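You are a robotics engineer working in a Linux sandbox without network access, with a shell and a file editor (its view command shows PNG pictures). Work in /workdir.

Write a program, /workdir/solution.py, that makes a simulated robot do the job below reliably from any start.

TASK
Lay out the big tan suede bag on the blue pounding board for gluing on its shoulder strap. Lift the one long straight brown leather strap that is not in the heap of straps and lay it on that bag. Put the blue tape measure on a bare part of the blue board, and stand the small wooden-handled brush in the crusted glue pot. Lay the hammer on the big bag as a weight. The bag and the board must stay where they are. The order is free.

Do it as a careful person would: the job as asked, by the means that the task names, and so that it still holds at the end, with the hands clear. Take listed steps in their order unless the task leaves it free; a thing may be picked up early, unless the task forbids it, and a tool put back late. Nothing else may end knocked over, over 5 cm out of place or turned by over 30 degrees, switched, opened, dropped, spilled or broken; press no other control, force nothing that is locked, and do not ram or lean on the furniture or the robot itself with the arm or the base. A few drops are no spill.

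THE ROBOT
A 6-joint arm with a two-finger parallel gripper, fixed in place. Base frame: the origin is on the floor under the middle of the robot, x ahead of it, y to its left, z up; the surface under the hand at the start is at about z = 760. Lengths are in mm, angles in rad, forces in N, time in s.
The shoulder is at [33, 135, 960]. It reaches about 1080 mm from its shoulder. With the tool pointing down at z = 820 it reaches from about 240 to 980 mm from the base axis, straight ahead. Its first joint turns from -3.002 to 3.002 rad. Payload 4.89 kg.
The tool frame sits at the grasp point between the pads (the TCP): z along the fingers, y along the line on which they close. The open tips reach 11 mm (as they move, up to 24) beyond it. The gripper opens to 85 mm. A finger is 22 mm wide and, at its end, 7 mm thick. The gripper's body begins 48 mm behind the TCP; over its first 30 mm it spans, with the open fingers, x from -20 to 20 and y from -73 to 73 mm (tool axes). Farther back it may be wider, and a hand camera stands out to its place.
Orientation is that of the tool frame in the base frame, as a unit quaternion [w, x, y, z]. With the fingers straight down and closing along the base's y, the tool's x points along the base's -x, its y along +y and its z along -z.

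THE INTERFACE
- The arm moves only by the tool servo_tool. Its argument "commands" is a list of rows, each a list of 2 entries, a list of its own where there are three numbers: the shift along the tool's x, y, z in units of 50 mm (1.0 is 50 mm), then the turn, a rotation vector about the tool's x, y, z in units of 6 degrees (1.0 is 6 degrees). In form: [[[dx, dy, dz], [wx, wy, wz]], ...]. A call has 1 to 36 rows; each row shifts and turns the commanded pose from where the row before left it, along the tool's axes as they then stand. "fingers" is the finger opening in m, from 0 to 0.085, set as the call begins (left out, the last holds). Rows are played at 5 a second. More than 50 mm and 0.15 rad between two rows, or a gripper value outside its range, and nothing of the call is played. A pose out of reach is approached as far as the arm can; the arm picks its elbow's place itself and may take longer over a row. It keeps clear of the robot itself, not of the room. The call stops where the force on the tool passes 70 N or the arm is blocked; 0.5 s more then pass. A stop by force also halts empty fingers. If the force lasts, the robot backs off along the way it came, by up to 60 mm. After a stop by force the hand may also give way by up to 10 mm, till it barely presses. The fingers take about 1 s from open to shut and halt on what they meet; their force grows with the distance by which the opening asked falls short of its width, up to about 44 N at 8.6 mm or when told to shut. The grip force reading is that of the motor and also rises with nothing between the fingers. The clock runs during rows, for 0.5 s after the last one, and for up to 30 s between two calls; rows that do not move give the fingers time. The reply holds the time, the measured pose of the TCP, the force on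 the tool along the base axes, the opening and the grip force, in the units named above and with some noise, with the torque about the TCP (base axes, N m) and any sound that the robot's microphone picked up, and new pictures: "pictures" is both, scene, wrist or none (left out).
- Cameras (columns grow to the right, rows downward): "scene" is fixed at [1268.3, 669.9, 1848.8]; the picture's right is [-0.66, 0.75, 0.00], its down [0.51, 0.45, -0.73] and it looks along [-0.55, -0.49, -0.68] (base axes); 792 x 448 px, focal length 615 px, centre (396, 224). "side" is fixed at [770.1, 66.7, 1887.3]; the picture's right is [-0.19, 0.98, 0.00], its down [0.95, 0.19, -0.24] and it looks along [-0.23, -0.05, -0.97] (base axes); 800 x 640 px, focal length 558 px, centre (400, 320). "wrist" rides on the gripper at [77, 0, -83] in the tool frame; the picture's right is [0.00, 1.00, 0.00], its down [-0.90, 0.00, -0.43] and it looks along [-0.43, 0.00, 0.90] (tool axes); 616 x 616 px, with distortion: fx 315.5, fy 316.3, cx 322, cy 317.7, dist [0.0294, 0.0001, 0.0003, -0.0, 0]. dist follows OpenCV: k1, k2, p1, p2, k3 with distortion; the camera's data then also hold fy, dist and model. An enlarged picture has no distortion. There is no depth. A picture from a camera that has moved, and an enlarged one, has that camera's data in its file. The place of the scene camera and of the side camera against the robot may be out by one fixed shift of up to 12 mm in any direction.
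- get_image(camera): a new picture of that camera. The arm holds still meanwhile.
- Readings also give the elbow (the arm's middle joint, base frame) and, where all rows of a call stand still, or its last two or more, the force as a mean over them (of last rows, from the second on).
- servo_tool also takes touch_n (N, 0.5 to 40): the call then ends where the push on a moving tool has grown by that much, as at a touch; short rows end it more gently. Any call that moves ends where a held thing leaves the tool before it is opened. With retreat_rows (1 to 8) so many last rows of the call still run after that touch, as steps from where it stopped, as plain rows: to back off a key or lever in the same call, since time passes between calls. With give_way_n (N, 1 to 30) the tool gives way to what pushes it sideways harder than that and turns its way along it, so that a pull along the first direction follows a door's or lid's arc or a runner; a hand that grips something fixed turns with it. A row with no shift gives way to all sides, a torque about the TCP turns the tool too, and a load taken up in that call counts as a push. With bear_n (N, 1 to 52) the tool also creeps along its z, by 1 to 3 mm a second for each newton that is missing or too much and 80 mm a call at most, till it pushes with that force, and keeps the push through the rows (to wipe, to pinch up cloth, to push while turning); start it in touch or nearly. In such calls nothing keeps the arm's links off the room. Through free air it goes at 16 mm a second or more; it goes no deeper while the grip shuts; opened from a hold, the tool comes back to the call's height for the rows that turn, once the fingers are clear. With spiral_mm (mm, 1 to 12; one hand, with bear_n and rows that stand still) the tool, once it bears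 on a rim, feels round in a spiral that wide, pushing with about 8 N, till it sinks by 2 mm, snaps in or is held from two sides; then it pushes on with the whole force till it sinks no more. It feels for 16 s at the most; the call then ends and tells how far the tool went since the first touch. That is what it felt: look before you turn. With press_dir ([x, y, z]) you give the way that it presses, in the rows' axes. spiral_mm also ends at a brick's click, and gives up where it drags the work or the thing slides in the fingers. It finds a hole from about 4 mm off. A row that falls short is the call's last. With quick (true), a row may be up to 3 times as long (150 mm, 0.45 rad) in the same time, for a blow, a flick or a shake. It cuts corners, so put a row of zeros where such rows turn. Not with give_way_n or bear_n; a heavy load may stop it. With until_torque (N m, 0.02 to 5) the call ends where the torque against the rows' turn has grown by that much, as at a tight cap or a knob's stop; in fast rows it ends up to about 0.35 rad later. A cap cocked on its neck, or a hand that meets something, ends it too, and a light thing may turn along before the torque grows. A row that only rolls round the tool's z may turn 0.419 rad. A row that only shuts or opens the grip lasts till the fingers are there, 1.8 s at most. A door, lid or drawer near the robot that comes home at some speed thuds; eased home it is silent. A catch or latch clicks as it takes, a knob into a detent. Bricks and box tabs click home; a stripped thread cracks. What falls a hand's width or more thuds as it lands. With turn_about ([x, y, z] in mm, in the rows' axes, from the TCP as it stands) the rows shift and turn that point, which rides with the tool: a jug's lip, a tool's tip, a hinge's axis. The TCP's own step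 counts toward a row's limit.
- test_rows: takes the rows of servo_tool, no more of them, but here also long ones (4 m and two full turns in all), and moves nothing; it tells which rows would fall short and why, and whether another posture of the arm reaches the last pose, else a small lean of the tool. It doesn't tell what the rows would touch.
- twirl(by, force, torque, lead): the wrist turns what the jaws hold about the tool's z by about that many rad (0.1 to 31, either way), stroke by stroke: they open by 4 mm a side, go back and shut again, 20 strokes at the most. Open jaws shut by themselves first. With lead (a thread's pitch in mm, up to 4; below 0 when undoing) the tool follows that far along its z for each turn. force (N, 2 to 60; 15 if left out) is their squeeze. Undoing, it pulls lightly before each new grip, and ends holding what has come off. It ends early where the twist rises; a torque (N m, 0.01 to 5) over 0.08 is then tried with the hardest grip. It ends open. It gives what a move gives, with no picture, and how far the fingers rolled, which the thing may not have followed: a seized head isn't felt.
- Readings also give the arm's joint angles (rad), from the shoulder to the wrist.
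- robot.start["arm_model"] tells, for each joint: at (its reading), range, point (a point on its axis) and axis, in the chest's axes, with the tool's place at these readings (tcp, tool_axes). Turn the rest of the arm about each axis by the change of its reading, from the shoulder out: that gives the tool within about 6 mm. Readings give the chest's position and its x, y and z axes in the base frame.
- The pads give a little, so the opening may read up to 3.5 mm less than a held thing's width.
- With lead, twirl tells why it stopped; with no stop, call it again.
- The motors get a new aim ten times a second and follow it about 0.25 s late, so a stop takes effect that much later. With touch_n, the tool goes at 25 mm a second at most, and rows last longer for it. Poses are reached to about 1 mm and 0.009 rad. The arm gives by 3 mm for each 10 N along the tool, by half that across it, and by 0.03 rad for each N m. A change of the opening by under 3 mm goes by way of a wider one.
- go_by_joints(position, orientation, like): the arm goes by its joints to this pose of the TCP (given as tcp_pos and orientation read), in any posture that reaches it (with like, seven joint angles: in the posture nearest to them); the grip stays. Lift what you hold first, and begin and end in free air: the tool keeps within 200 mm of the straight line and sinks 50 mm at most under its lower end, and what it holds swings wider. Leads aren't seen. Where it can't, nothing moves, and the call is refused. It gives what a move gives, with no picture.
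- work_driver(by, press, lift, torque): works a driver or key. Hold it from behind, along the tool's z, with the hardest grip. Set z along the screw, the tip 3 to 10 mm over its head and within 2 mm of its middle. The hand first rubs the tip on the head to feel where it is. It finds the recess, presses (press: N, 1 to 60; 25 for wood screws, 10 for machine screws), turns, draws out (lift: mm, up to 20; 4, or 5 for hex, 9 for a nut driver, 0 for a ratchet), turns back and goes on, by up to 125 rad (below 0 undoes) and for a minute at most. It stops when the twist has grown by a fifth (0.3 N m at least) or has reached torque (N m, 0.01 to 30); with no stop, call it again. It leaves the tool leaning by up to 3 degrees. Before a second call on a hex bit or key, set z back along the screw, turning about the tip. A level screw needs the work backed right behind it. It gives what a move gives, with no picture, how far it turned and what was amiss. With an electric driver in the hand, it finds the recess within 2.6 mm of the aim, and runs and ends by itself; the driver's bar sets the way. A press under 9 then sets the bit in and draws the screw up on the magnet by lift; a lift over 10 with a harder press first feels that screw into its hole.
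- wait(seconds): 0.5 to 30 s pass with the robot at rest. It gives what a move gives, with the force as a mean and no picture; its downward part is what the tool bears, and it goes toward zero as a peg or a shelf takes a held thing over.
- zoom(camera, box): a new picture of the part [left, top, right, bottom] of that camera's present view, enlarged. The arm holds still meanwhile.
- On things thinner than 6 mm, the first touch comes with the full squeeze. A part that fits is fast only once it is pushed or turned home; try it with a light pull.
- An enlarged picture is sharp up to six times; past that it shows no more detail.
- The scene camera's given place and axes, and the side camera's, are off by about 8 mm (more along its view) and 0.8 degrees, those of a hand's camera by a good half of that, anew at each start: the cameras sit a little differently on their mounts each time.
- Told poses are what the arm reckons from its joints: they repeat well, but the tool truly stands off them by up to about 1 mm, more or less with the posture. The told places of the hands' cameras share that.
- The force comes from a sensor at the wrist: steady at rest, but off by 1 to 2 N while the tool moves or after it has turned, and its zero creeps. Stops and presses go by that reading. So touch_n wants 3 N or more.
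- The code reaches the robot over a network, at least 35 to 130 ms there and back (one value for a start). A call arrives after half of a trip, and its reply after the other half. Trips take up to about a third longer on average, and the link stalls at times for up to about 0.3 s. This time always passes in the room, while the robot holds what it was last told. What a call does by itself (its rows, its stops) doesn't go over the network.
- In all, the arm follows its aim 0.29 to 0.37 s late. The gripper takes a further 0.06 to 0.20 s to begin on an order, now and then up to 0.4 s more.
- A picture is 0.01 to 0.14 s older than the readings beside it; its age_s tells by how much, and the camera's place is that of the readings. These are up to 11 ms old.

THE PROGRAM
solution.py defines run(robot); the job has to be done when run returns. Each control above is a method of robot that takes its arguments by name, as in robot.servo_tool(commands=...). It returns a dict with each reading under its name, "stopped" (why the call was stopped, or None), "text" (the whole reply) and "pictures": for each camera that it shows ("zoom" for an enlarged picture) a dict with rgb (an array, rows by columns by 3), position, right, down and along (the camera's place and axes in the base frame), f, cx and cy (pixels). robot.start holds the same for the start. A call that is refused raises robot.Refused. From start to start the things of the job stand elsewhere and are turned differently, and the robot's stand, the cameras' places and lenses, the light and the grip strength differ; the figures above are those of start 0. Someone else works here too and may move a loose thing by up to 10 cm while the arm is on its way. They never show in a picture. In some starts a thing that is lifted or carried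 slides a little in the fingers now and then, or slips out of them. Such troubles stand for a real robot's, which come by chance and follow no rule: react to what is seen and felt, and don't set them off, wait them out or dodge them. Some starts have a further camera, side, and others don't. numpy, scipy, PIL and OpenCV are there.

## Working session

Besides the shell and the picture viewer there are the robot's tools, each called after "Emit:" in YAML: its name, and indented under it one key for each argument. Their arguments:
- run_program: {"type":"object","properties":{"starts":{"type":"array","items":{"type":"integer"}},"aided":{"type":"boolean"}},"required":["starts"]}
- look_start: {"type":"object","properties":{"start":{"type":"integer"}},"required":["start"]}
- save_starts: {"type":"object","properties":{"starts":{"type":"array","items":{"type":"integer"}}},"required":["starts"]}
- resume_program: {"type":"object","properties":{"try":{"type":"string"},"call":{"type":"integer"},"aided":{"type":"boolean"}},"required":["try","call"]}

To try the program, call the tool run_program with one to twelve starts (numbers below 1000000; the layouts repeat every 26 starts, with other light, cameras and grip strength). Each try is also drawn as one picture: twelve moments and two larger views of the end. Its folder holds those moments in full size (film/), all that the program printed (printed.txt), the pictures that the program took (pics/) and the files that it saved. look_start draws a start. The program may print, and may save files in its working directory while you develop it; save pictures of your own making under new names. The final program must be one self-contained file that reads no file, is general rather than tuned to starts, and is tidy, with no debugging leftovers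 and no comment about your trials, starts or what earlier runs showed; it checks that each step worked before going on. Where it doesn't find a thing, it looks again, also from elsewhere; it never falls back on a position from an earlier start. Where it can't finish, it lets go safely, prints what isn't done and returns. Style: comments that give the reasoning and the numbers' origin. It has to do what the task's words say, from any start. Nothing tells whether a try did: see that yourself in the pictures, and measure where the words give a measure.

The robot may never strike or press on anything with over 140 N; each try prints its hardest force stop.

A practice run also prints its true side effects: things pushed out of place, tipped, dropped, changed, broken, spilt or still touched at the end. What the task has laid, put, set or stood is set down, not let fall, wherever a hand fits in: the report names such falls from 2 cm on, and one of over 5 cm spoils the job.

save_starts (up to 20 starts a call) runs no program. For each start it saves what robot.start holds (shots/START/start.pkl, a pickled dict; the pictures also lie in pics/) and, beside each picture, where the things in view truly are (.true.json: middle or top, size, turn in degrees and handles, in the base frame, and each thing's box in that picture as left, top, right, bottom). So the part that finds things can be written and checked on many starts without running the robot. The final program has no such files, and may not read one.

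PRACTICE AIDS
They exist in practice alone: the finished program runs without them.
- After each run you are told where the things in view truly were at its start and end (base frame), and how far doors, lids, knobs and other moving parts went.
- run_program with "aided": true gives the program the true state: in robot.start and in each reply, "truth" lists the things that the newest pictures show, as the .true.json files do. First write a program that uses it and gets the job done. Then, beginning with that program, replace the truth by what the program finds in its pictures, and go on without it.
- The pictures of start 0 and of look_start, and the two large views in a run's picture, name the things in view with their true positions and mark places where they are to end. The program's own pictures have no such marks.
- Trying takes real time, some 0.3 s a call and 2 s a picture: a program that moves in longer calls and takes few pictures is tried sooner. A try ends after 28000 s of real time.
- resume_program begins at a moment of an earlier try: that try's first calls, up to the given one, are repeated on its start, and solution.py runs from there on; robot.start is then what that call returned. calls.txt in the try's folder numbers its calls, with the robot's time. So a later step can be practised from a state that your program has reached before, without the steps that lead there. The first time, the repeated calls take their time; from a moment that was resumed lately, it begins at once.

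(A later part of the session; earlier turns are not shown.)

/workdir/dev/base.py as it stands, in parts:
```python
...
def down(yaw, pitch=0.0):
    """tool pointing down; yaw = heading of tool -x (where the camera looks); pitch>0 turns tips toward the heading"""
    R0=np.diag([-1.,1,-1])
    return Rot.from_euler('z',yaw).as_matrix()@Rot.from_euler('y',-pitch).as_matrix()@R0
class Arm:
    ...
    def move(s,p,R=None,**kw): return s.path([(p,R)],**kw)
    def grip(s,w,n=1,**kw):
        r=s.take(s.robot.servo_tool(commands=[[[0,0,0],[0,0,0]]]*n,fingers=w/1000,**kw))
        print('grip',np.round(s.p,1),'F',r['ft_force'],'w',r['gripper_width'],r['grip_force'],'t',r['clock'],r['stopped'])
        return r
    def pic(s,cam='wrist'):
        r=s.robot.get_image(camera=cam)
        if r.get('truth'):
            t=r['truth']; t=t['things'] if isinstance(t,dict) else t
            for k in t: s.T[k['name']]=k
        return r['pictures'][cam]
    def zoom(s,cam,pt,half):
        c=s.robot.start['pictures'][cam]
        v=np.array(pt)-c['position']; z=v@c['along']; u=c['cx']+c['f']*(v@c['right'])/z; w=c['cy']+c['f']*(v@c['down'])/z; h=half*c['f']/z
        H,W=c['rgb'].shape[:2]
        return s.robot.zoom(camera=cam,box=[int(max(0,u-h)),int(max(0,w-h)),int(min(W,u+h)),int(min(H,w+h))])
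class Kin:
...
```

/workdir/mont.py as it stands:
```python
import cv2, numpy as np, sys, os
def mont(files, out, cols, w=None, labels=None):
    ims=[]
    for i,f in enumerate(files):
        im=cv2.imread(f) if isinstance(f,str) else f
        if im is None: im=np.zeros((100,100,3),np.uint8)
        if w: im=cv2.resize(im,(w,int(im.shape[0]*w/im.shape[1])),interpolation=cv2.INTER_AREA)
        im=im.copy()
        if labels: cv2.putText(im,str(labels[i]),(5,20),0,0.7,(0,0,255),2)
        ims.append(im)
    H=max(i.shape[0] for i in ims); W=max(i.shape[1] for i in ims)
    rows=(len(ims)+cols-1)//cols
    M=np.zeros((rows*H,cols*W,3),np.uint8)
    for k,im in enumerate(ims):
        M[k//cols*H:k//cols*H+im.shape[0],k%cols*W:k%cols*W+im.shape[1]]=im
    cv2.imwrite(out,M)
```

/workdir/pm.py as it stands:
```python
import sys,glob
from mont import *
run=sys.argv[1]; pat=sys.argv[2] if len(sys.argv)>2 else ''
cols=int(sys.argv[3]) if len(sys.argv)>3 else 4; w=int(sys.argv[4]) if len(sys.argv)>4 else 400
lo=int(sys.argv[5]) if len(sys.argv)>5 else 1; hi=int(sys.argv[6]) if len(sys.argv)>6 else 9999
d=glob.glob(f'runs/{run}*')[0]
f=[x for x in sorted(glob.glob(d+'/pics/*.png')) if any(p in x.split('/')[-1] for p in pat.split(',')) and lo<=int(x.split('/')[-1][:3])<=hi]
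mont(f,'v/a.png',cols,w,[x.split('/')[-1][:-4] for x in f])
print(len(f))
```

View /workdir/v/a.png

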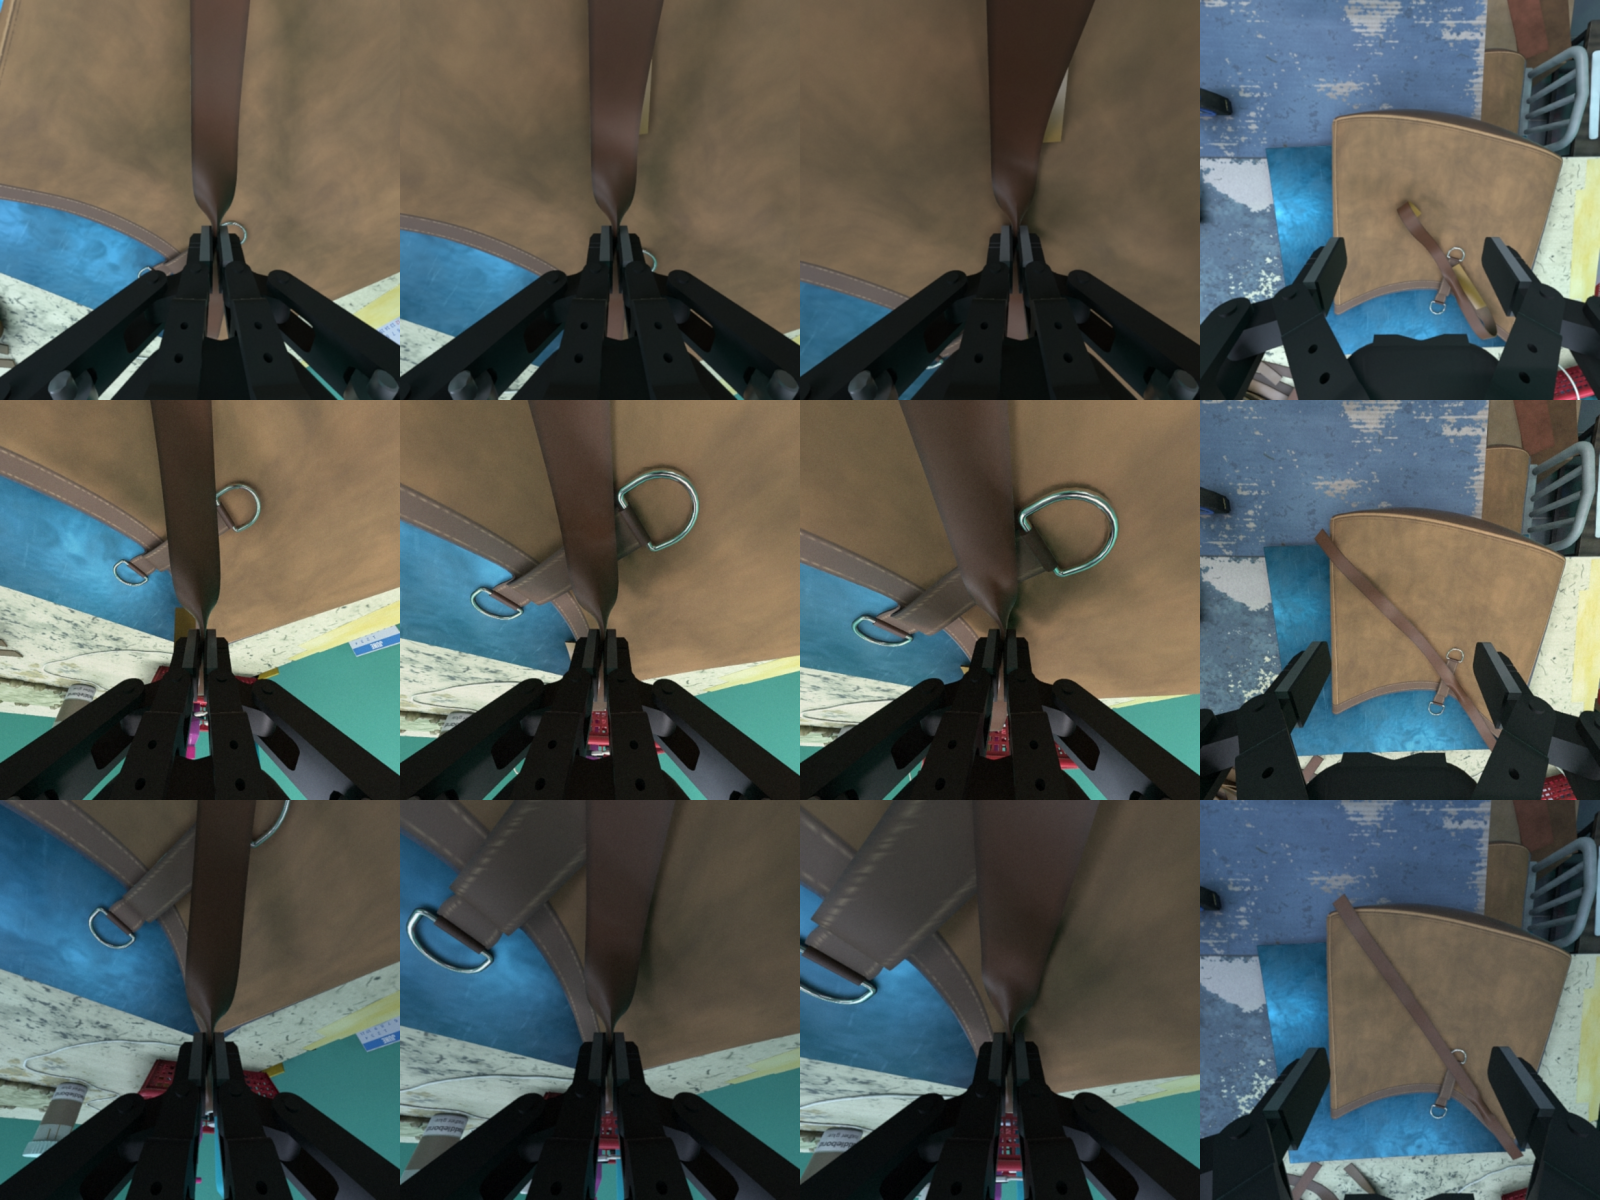

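```bash
cd /workdir; cat > dev/e4.py <<'E'
def run(robot):
    a=Arm(robot); T=a.T; K=Kin(robot.start)
    rad=math.radians
    def tr(n):
        t=a.T[n]; print('   TRUE',n,t['centre'],t.get('yaw'),t.get('tilt'),t.get('foot_top_z'),t.get('top_z'))
    # tape
    t=T['tape measure']; c=np.array(t['centre']); y=rad(t['yaw'])
    y=(y+math.pi/2)%math.pi-math.pi/2
    R=down(y)
    a.move([c[0],c[1],950],R,fingers=0.07,pictures='wrist')
    a.move([c[0],c[1],850],R,pictures='wrist')
    a.move([c[0],c[1],808],R,touch_n=5)
    a.grip(0,pictures='wrist')
    a.move([c[0],c[1],930],R,hold=3,pictures='wrist')
    b=np.array(T['pounding board']['top']); g=b+[-100,-200,0]
    a.move([g[0],g[1],930],down(0),pictures='wrist')
    a.move([g[0],g[1],835])
    a.move([g[0],g[1],800],touch_n=3,step=4)
    a.grip(60); a.move([g[0],g[1],950],pictures='wrist'); tr('tape measure')
    # brush
    t=T['glue brush']; c=np.array(t['centre']); y=rad(t['yaw']); d=np.array([math.cos(y),math.sin(y),0])
    m=c-38*d; R=down(y)
    a.move([m[0],m[1],950],R,fingers=0.035,pictures='wrist')
    a.move([m[0],m[1],795],R,hold=2,pictures='wrist')
    a.move([m[0],m[1],770],R,touch_n=4,step=3)
    a.move(a.p+[0,0,2]); a.grip(0,pictures='wrist')
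    a.move([m[0],m[1],980],pictures='wrist',hold=2); tr('glue brush')
    p=np.array(T['crusted glue pot']['centre']); az=math.atan2(p[1],p[0]-60)
    R=down(az-math.pi/2,rad(-72))
    tip=np.array([-116,0,20.])
    def at(z): return np.array([p[0],p[1],z])-R@tip
    a.move(at(900),R,pictures='both',hold=2); tr('glue brush'); print(a.r['joint angles'])
    a.move(at(850),R,pictures='both'); tr('glue brush')
    a.move(at(750),R,touch_n=3,step=4,pictures='both'); tr('glue brush'); print('tip',a.p+a.R@tip)
    a.zoom('scene',p+[0,0,60],150)
    a.grip(50,5,pictures='both'); tr('glue brush')
    a.move(a.p-60*a.R[:,2]+[0,0,20]); a.move(a.p+[0,0,120]); 
    a.move(p+[70,0,240],down(0,rad(-25)),fingers=0.085,pictures='both'); tr('glue brush'); tr('crusted glue pot')
    a.zoom('scene',p+[0,0,60],150)
    # hammer
    c=np.array(T["cobbler's hammer"]['centre'])+[14,50,0]; R=down(-math.pi/2)
    a.move([c[0],c[1],950],R,fingers=0.05,pictures='wrist')
    a.move([c[0],c[1],800],R,pictures='wrist')
    a.move([c[0],c[1],770],R,touch_n=4,step=3); a.move(a.p+[0,0,4]); a.grip(0,3,pictures='wrist')
    a.move([c[0],c[1],930],hold=4,pictures='both'); print(a.r['text']); tr("cobbler's hammer")
    g=np.array(T['suede shoulder bag']['centre'])+[20,-90,0]
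    a.move([g[0],g[1],930],down(0),hold=4,pictures='both',step=30); tr("cobbler's hammer")
    a.move([g[0],g[1],780],touch_n=3,step=4,pictures='both'); tr("cobbler's hammer"); tr('suede shoulder bag')
    a.grip(0,4); 
    a.move(a.p-[0,0,30],touch_n=3,step=2,pictures='both'); tr("cobbler's hammer")
    a.grip(50,5); a.move(a.p+[0,0,200],pictures='both'); tr("cobbler's hammer"); tr('suede shoulder bag')
    a.move([650,200,1100],down(0,-0.3),pictures='both',fingers=0.085)
E
cat dev/base.py dev/e4.py > solution.py
```

```text
(no output)
```

Emit:
run_program:
  starts: [3]
  aided: true

```text
start 3: the program ran to its end; ended at 85 s after 38 calls; force stops 0; side effects: hammer was dropped, not set down; cobbler's hammer was let fall 5 cm into its place; picture: runs/006_start3/film.png
truly, at the start (base frame, mm): long shoulder strap middle [400.0, -51.0, 761.0], its own corners [[379.0, 269.0, 761.0], [395.0, -371.0, 761.0], [421.0, -370.0, 761.0], [405.0, 269.0, 761.0]], 100% lying open; suede shoulder bag middle [754.0, 312.0, 788.0]; tape measure middle [516.0, -143.0, 793.0], turned 91.0 degrees; pounding board top [825.0, 235.0, 770.0], turned -87.0 degrees; glue brush middle [310.0, -195.0, 763.0], turned -101.0 degrees; crusted glue pot middle [405.0, -466.0, 801.0], turned 100.0 degrees; cobbler's hammer middle [685.0, -308.0, 774.0], turned -90.0 degrees; blue pounding board middle [825.0, 235.0, 765.0], turned -87.0 degrees
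truly, at the end (base frame, mm): long shoulder strap middle [400.0, -51.0, 761.0], its own corners [[379.0, 269.0, 761.0], [395.0, -371.0, 761.0], [421.0, -370.0, 761.0], [405.0, 269.0, 761.0]], 100% lying open; suede shoulder bag middle [754.0, 312.0, 788.0]; tape measure middle [559.0, -109.0, 776.0], turned 156.0 degrees; pounding board top [825.0, 235.0, 770.0], turned -87.0 degrees; glue brush middle [426.0, -453.0, 840.0], turned -151.0 degrees; crusted glue pot middle [405.0, -466.0, 801.0], turned 100.0 degrees; cobbler's hammer middle [709.0, -331.0, 780.0], turned -81.0 degrees; blue pounding board middle [825.0, 235.0, 765.0], turned -87.0 degrees; front D-ring middle [819.0, 353.0, 786.0], turned 74.0 degrees
row's line, as far along as the tool got
move [ 699.3 -258.5  784.9] want [ 699.3 -258.6  785. ] F [0.2, -0.2, -0.5] Tq [0.01, 0.0, -0.02] w 50.4 0.2 t 59.0 None
grip [ 699.3 -258.5  785.1] F [-0.6, 0.7, 1.9] w 19.4 42.1 t 61.2 None
move [ 699.1 -258.5  929.8] want [ 699. -258.  930.] F [0.2, -0.4, -0.9] Tq [0.07, 0.03, -0.01] w 0.0 34.1 t 63.4 stopped in row 8: the held thing left the tool; the commanded pose is now the measured one
clock: 63.4
tcp_pos: [699.1, -258.5, 929.8]
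orientation: [0.0, 0.707, 0.707, 0.0]
ft_force: [0.2, -0.4, -0.9]
mean force: [-0.24, -0.06, -0.16]
torque: [0.07, 0.03, -0.01]
gripper_width: 0.0
grip_force: 34.1
joint angles: [-0.579, 0.532, 0.0, 1.443, 1.976, 1.571, 0.991]
elbow: [244.2, -111.9, 1326.0]
joints allow a turn about the tool's z of: [1.92, -4.014]
chest position: [0.1, -0.1, 960.1]
chest axes: [[1.0, 0.0, 0.0], [0.0, 1.0, 0.0], [0.0, 0.0, 1.0]]
stopped in row 8: the held thing left the tool; the commanded pose is now the measured one
   TRUE cobbler's hammer [709.0, -331.0, 780.0] -81.0 3 [755.0, 805.0] None
move [774.2 222.  929.9] want [774. 222. 930.] F [-3.5, 0.0, 0.8] Tq [0.07, -0.5, 0.01] w 0.0 34.2 t 68.4 None
   TRUE cobbler's hammer [709.0, -331.0, 780.0] -81.0 3 [755.0, 805.0] None
move [774.6 221.9 798.2] want [774. 222. 780.] F [-0.4, 0.3, 2.4] Tq [-0.04, 0.0, 0.0] w 0.0 33.7 t 76.3 stopped in row 36: the force on the tool changed by as much as was asked; the commanded pose now lies on the row's line, as far along as the tool got
   TRUE cobbler's hammer [709.0, -331.0, 780.0] -81.0 3 [755.0, 805.0] None
   TRUE suede shoulder bag [754.0, 312.0, 786.0] None None None 851.0
grip [774.6 221.9 798.3] F [-0.6, 0.2, 1.8] w 0.0 34.2 t 77.8 None
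move [774.6 221.9 798.2] want [774.6 221.9 768.3] F [0.0, -0.5, 1.8] Tq [0.08, 0.04, -0.01] w 0.0 34.6 t 79.0 stopped in row 3: the force on the tool changed by as much as was asked; the commanded pose now lies on the row's line, as far along as the tool got
   TRUE cobbler's hammer [709.0, -331.0, 780.0] -81.0 3 [755.0, 805.0] None
grip [774.6 221.8 798. ] F [-0.6, -0.5, 0.2] w 50.0 0.1 t 81.6 None
move [774.9 222.3 997.1] want [774.6 221.8 998. ] F [-0.6, -0.2, -0.4] Tq [0.04, -0.07, -0.01] w 50.0 0.0 t 83.4 None
   TRUE cobbler's hammer [709.0, -331.0, 780.0] -81.0 3 [755.0, 805.0] None
   TRUE suede shoulder bag [754.0, 312.0, 788.0] None None None 852.0
move [ 651.2  199.6 1101.5] want [ 650  200 1100] F [0.0, 1.4, 0.1] Tq [-0.18, 0.02, 0.04] w 85.0 0.1 t 85.0 None
```

```bash
cd /workdir; head -48 runs/006_start3/printed.txt | cut -c1-220; python3 pm.py 006 wrist,zoom 5 380
```

```text
move [ 516.  -142.7  949.9] want [ 516. -143.  950.] F [3.8, -0.4, -0.7] Tq [-0.01, 0.54, -0.04] w 70.6 0.0 t 3.2 None
move [ 515.6 -142.7  849.9] want [ 516. -143.  850.] F [3.7, -0.9, -1.1] Tq [0.06, 0.5, -0.04] w 70.6 0.0 t 4.5 None
move [ 516.3 -142.9  807.5] want [ 516. -143.  808.] F [0.3, -0.2, -0.1] Tq [0.02, 0.06, 0.0] w 70.6 0.1 t 7.0 None
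grip [ 516.2 -142.9  807.5] F [0.0, 0.3, 0.2] w 32.0 41.4 t 8.7 None
move [ 515.8 -143.4  930. ] want [ 516. -143.  930.] F [0.3, 0.3, -3.5] Tq [-0.04, 0.04, -0.01] w 32.0 41.8 t 10.7 None
move [693.4   8.2 930.3] want [725.  35. 930.] F [-2.5, 1.4, 0.6] Tq [-0.1, -0.34, 0.02] w 0.0 33.7 t 13.6 stopped in row 12: the held thing left the tool; the commanded pose is now the measured one
move [724.5  32.5 835.3] want [725.  35. 835.] F [-3.5, 0.5, 1.2] Tq [-0.02, -0.47, 0.04] w 0.0 34.0 t 15.0 None
move [724.6  34.9 800.3] want [725.  35. 800.] F [-0.1, 0.1, 0.1] Tq [-0.02, -0.03, 0.0] w 0.0 33.9 t 17.5 None
grip [724.6  34.9 800.4] F [-0.4, 0.6, -0.5] w 59.8 0.1 t 19.5 None
move [724.   35.3 949.9] want [725.  35. 950.] F [-0.6, 0.1, -0.9] Tq [0.0, -0.07, -0.02] w 59.8 0.2 t 21.0 None
   TRUE tape measure [559.0, -109.0, 776.0] 156.0 90 [760.0, 792.0] None
move [ 317.2 -156.3  950.3] want [ 317.3 -157.7  950. ] F [3.5, 0.2, -2.0] Tq [-0.07, 0.48, -0.05] w 34.9 0.1 t 24.0 None
move [ 316.5 -157.5  795.2] want [ 317.3 -157.7  795. ] F [4.0, 0.3, -1.3] Tq [-0.09, 0.57, -0.02] w 34.9 0.0 t 26.0 None
move [ 317.  -158.2  783.2] want [ 317.3 -157.7  770. ] F [-0.2, -0.7, 0.0] Tq [0.07, -0.09, 0.0] w 34.9 0.4 t 27.9 stopped in row 7: the force on the tool changed by as much as was asked; the commanded pose now lies on 
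move [ 316.8 -157.9  785. ] want [ 317.  -158.2  785.2] F [0.4, -0.1, -0.5] Tq [0.01, 0.05, -0.02] w 34.9 0.1 t 28.8 None
grip [ 316.8 -157.9  785. ] F [0.6, -0.1, -0.6] w 13.3 41.8 t 30.4 None
move [ 317.5 -157.4  980. ] want [ 317.3 -157.7  980. ] F [-0.4, -0.1, -0.9] Tq [0.02, -0.06, -0.01] w 13.0 41.9 t 32.5 None
   TRUE glue brush [311.0, -195.0, 958.0] -101.0 0 [955.0, 962.0] None
move [ 418.6 -456.6 1017.3] want [ 418.5 -456.  1016.5] F [5.5, -2.0, -1.9] Tq [0.2, 0.0, 0.62] w 13.0 41.7 t 35.9 None
   TRUE glue brush [426.0, -451.0, 974.0] -143.0 72 [899.0, 1050.0] None
[-1.504, 0.475, 0.0, 1.515, 0.963, 0.644, 0.45]
move [ 419.2 -455.4  966.4] want [ 418.5 -456.   966.5] F [5.3, -2.7, -1.0] Tq [0.15, 0.08, 0.66] w 13.0 41.9 t 37.1 None
   TRUE glue brush [426.0, -450.0, 923.0] -143.0 72 [848.0, 999.0] None
move [ 419.3 -455.3  907.4] want [ 418.5 -456.   866.5] F [0.6, 1.1, 0.7] Tq [-0.02, -0.08, -0.08] w 13.0 41.8 t 41.1 stopped in row 17: the force on the tool changed by as much as was asked; the commanded pose now lies 
   TRUE glue brush [426.0, -450.0, 865.0] -144.0 71 [790.0, 940.0] None
tip [ 405.77359563 -465.25557085  790.89281999]
grip [ 419.1 -455.3  907.4] F [0.2, 0.4, 0.0] w 50.0 0.1 t 43.7 None
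   TRUE glue brush [426.0, -453.0, 840.0] -151.0 37 [790.0, 890.0] None
move [ 373.2 -489.3  946.1] want [ 373.4 -489.3  946.1] F [0.1, 0.2, -0.4] Tq [0.06, -0.05, -0.02] w 50.0 0.0 t 44.9 None
move [ 372.5 -489.5 1065.9] want [ 373.2 -489.3 1066.1] F [-0.2, 0.7, -0.2] Tq [0.0, -0.04, -0.11] w 49.7 0.1 t 46.2 None
move [ 475.5 -465.3 1041.5] want [ 475. -466. 1041.] F [-10.2, 3.6, 1.9] Tq [-0.39, -1.4, 0.28] w 85.3 0.1 t 50.7 None
   TRUE glue brush [426.0, -453.0, 840.0] -151.0 37 [790.0, 890.0] None
   TRUE crusted glue pot [405.0, -466.0, 801.0] 100.0 0 [760.0, 843.0] None
move [ 699.1 -258.4  948.8] want [ 699. -258.  950.] F [-5.6, 1.7, 1.3] Tq [-0.22, -0.75, 0.07] w 50.4 0.0 t 54.0 None
move [ 699.2 -258.3  799.9] want [ 699. -258.  800.] F [-6.3, 2.0, 1.1] Tq [-0.26, -0.84, 0.06] w 50.4 0.1 t 55.6 None
move [ 699.3 -258.6  781. ] want [ 699. -258.  770.] F [0.4, -0.9, 0.4] Tq [0.12, 0.05, -0.01] w 50.4 0.1 t 58.1 stopped in row 9: the force on the tool changed by as much as was asked; the commanded pose now lies on the
move [ 699.3 -258.5  784.9] want [ 699.3 -258.6  785. ] F [0.2, -0.2, -0.5] Tq [0.01, 0.0, -0.02] w 50.4 0.2 t 59.0 None
grip [ 699.3 -258.5  785.1] F [-0.6, 0.7, 1.9] w 19.4 42.1 t 61.2 None
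move [ 699.1 -258.5  929.8] want [ 699. -258.  930.] F [0.2, -0.4, -0.9] Tq [0.07, 0.03, -0.01] w 0.0 34.1 t 63.4 stopped in row 8: the held thing left the tool; the commanded pose is now the measured one
clock: 63.4
tcp_pos: [699.1, -258.5, 929.8]
orientation: [0.0, 0.707, 0.707, 0.0]
ft_force: [0.2, -0.4, -0.9]
mean force: [-0.24, -0.06, -0.16]
torque: [0.07, 0.03, -0.01]
gripper_width: 0.0
grip_force: 34.1
joint angles: [-0.579, 0.532, 0.0, 1.443, 1.976, 1.571, 0.991]
25
```

View /workdir/v/a.png

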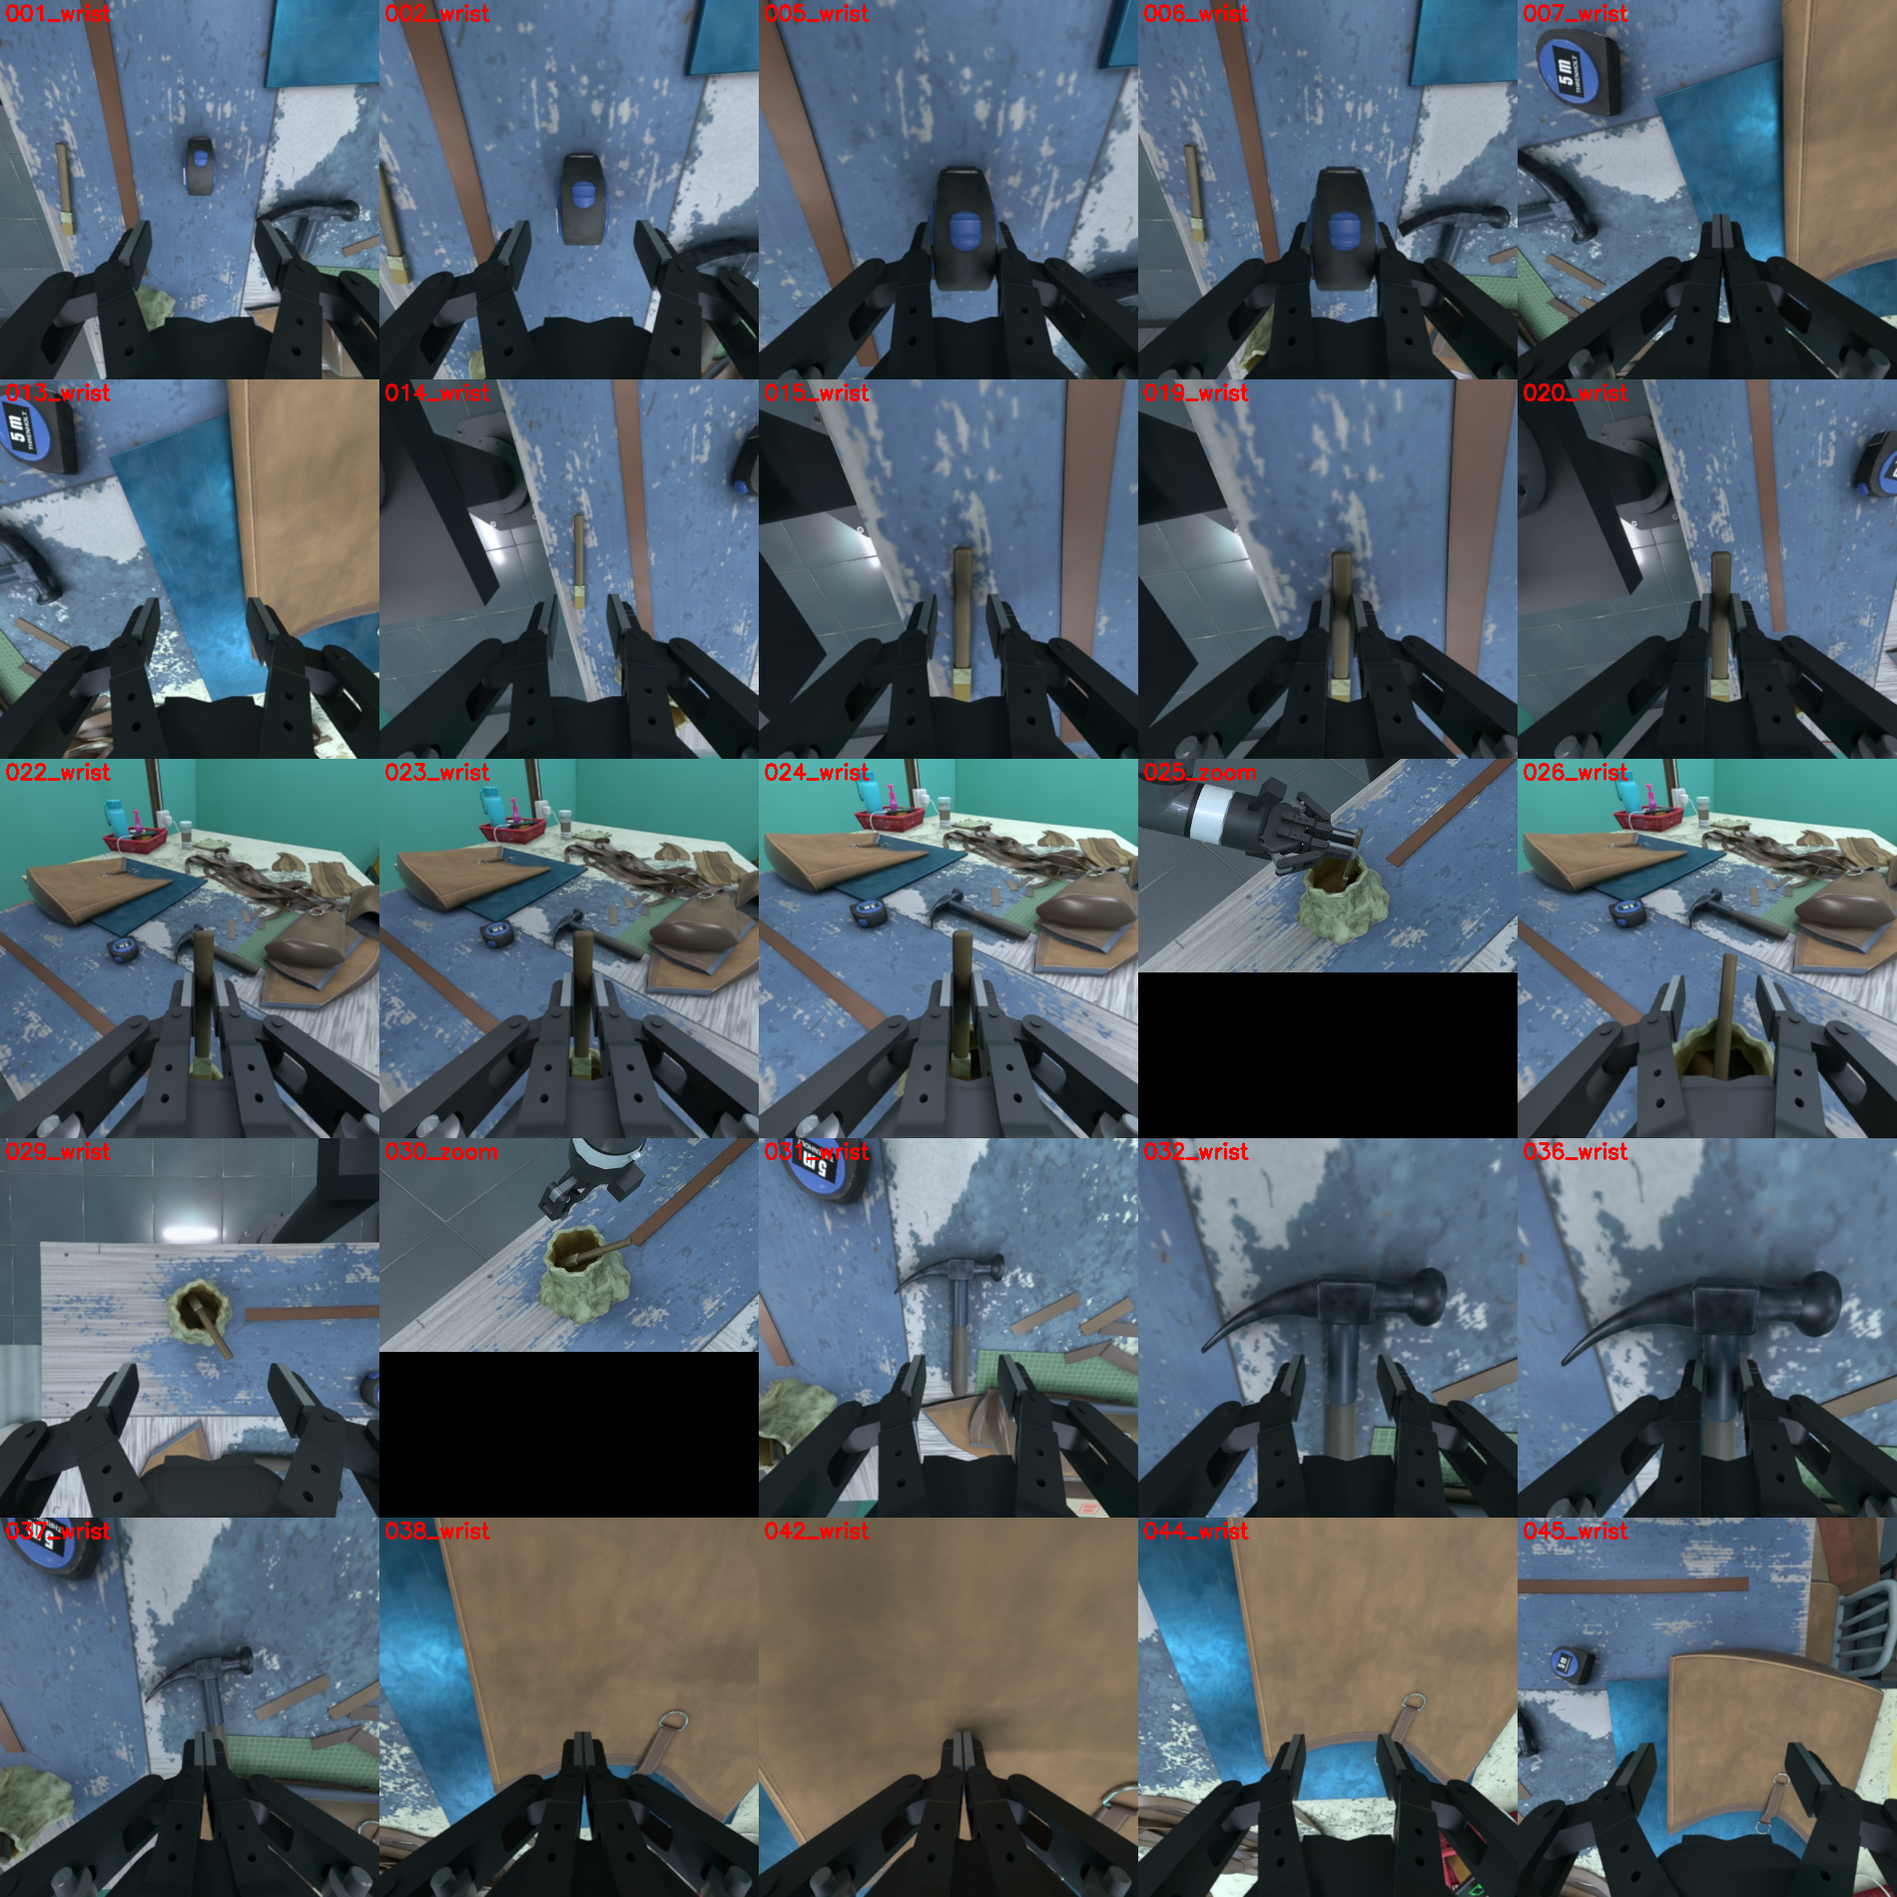

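```bash
cd /workdir; cat > dev/e5.py <<'E'
def run(robot):
    a=Arm(robot); T=a.T; K=Kin(robot.start)
    st=int(os.getcwd().split('start')[-1].split('_')[0]); var=st//26
    rad=math.radians
    def tr(n):
        a.pic('scene');t=a.T[n]; print('   TRUE',n,t['centre'],t.get('yaw'),t.get('tilt'),t.get('foot_top_z'),t.get('top_z'))
    # hammer
    c=np.array(T["cobbler's hammer"]['centre'])+[14,[50,70,60,40][var%4],0]; R=down(-math.pi/2)
    a.move([c[0],c[1],950],R,fingers=0.04)
    a.move([c[0],c[1],800],R)
    a.move([c[0],c[1],770],R,touch_n=4,step=3); a.move(a.p+[0,0,2]); a.grip(0,3,pictures='wrist')
    a.move(a.p+[0,0,10],hold=4,step=4); tr("cobbler's hammer")
    a.move(a.p+[0,0,20],hold=4,step=4); tr("cobbler's hammer")
    a.move(a.p+[0,0,40],hold=4,step=8,pictures='wrist'); tr("cobbler's hammer")
    a.move([c[0],c[1],930],hold=4,step=15); tr("cobbler's hammer"); a.zoom('scene',a.p,200)
    g=np.array(T['suede shoulder bag']['centre'])+[20,-90,0]
    a.move([g[0],g[1],930],down(0),hold=4,step=25,turn=0.08); tr("cobbler's hammer")
    a.move([g[0],g[1],780],touch_n=3,step=5,pictures='wrist'); tr("cobbler's hammer"); tr('suede shoulder bag')
    a.grip(40,5); a.move(a.p+[0,0,200],pictures='wrist'); tr("cobbler's hammer"); tr('suede shoulder bag')
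    # brush
    t=T['glue brush']; c=np.array(t['centre']); y=rad(t['yaw']); d=np.array([math.cos(y),math.sin(y),0])
    m=c-38*d; R=down(y)
    a.move([m[0],m[1],950],R,fingers=0.035)
    a.move([m[0],m[1],795],R,hold=2)
    a.move([m[0],m[1],770],R,touch_n=4,step=3)
    a.move(a.p+[0,0,2]); a.grip(0)
    a.move([m[0],m[1],980],hold=2); tr('glue brush')
    p=np.array(T['crusted glue pot']['centre']); az=math.atan2(p[1],p[0]-60)
    lean,rr=[(14,16),(10,20),(18,12),(14,19)][var%4]
    h=az-math.pi/2
    R=down(h,rad(-90+lean)); f=-np.array([math.cos(h),math.sin(h),0])
    tip=np.array([-116,0,22.])
    def at(z,r): return np.array([p[0],p[1],z])+f*r-R@tip
    a.move(at(870,0),R,hold=2); tr('glue brush'); print(a.r['joint angles'])
    a.move(at(750,0),R,touch_n=3,step=4); tr('glue brush'); z=(a.p+a.R@tip)[2]; print('tip',a.p+a.R@tip)
    a.move(at(z+2,0)); a.move(at(z+2,rr),step=4,touch_n=4); a.move(at(z+0.5,rr)); tr('glue brush'); tr('crusted glue pot')
    a.grip(25,5,pictures='wrist'); tr('glue brush')
    a.move(a.p-50*a.R[:,2],step=15); a.move(a.p+[0,0,120]); 
    a.move(p+[70,0,240],down(0,rad(-25)),fingers=0.085,pictures='wrist'); robot.wait(seconds=20); tr('glue brush'); tr('crusted glue pot')
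    a.zoom('scene',p+[0,0,60],150)
E
cat dev/base.py dev/e5.py > solution.py
```

```text
(no output)
```

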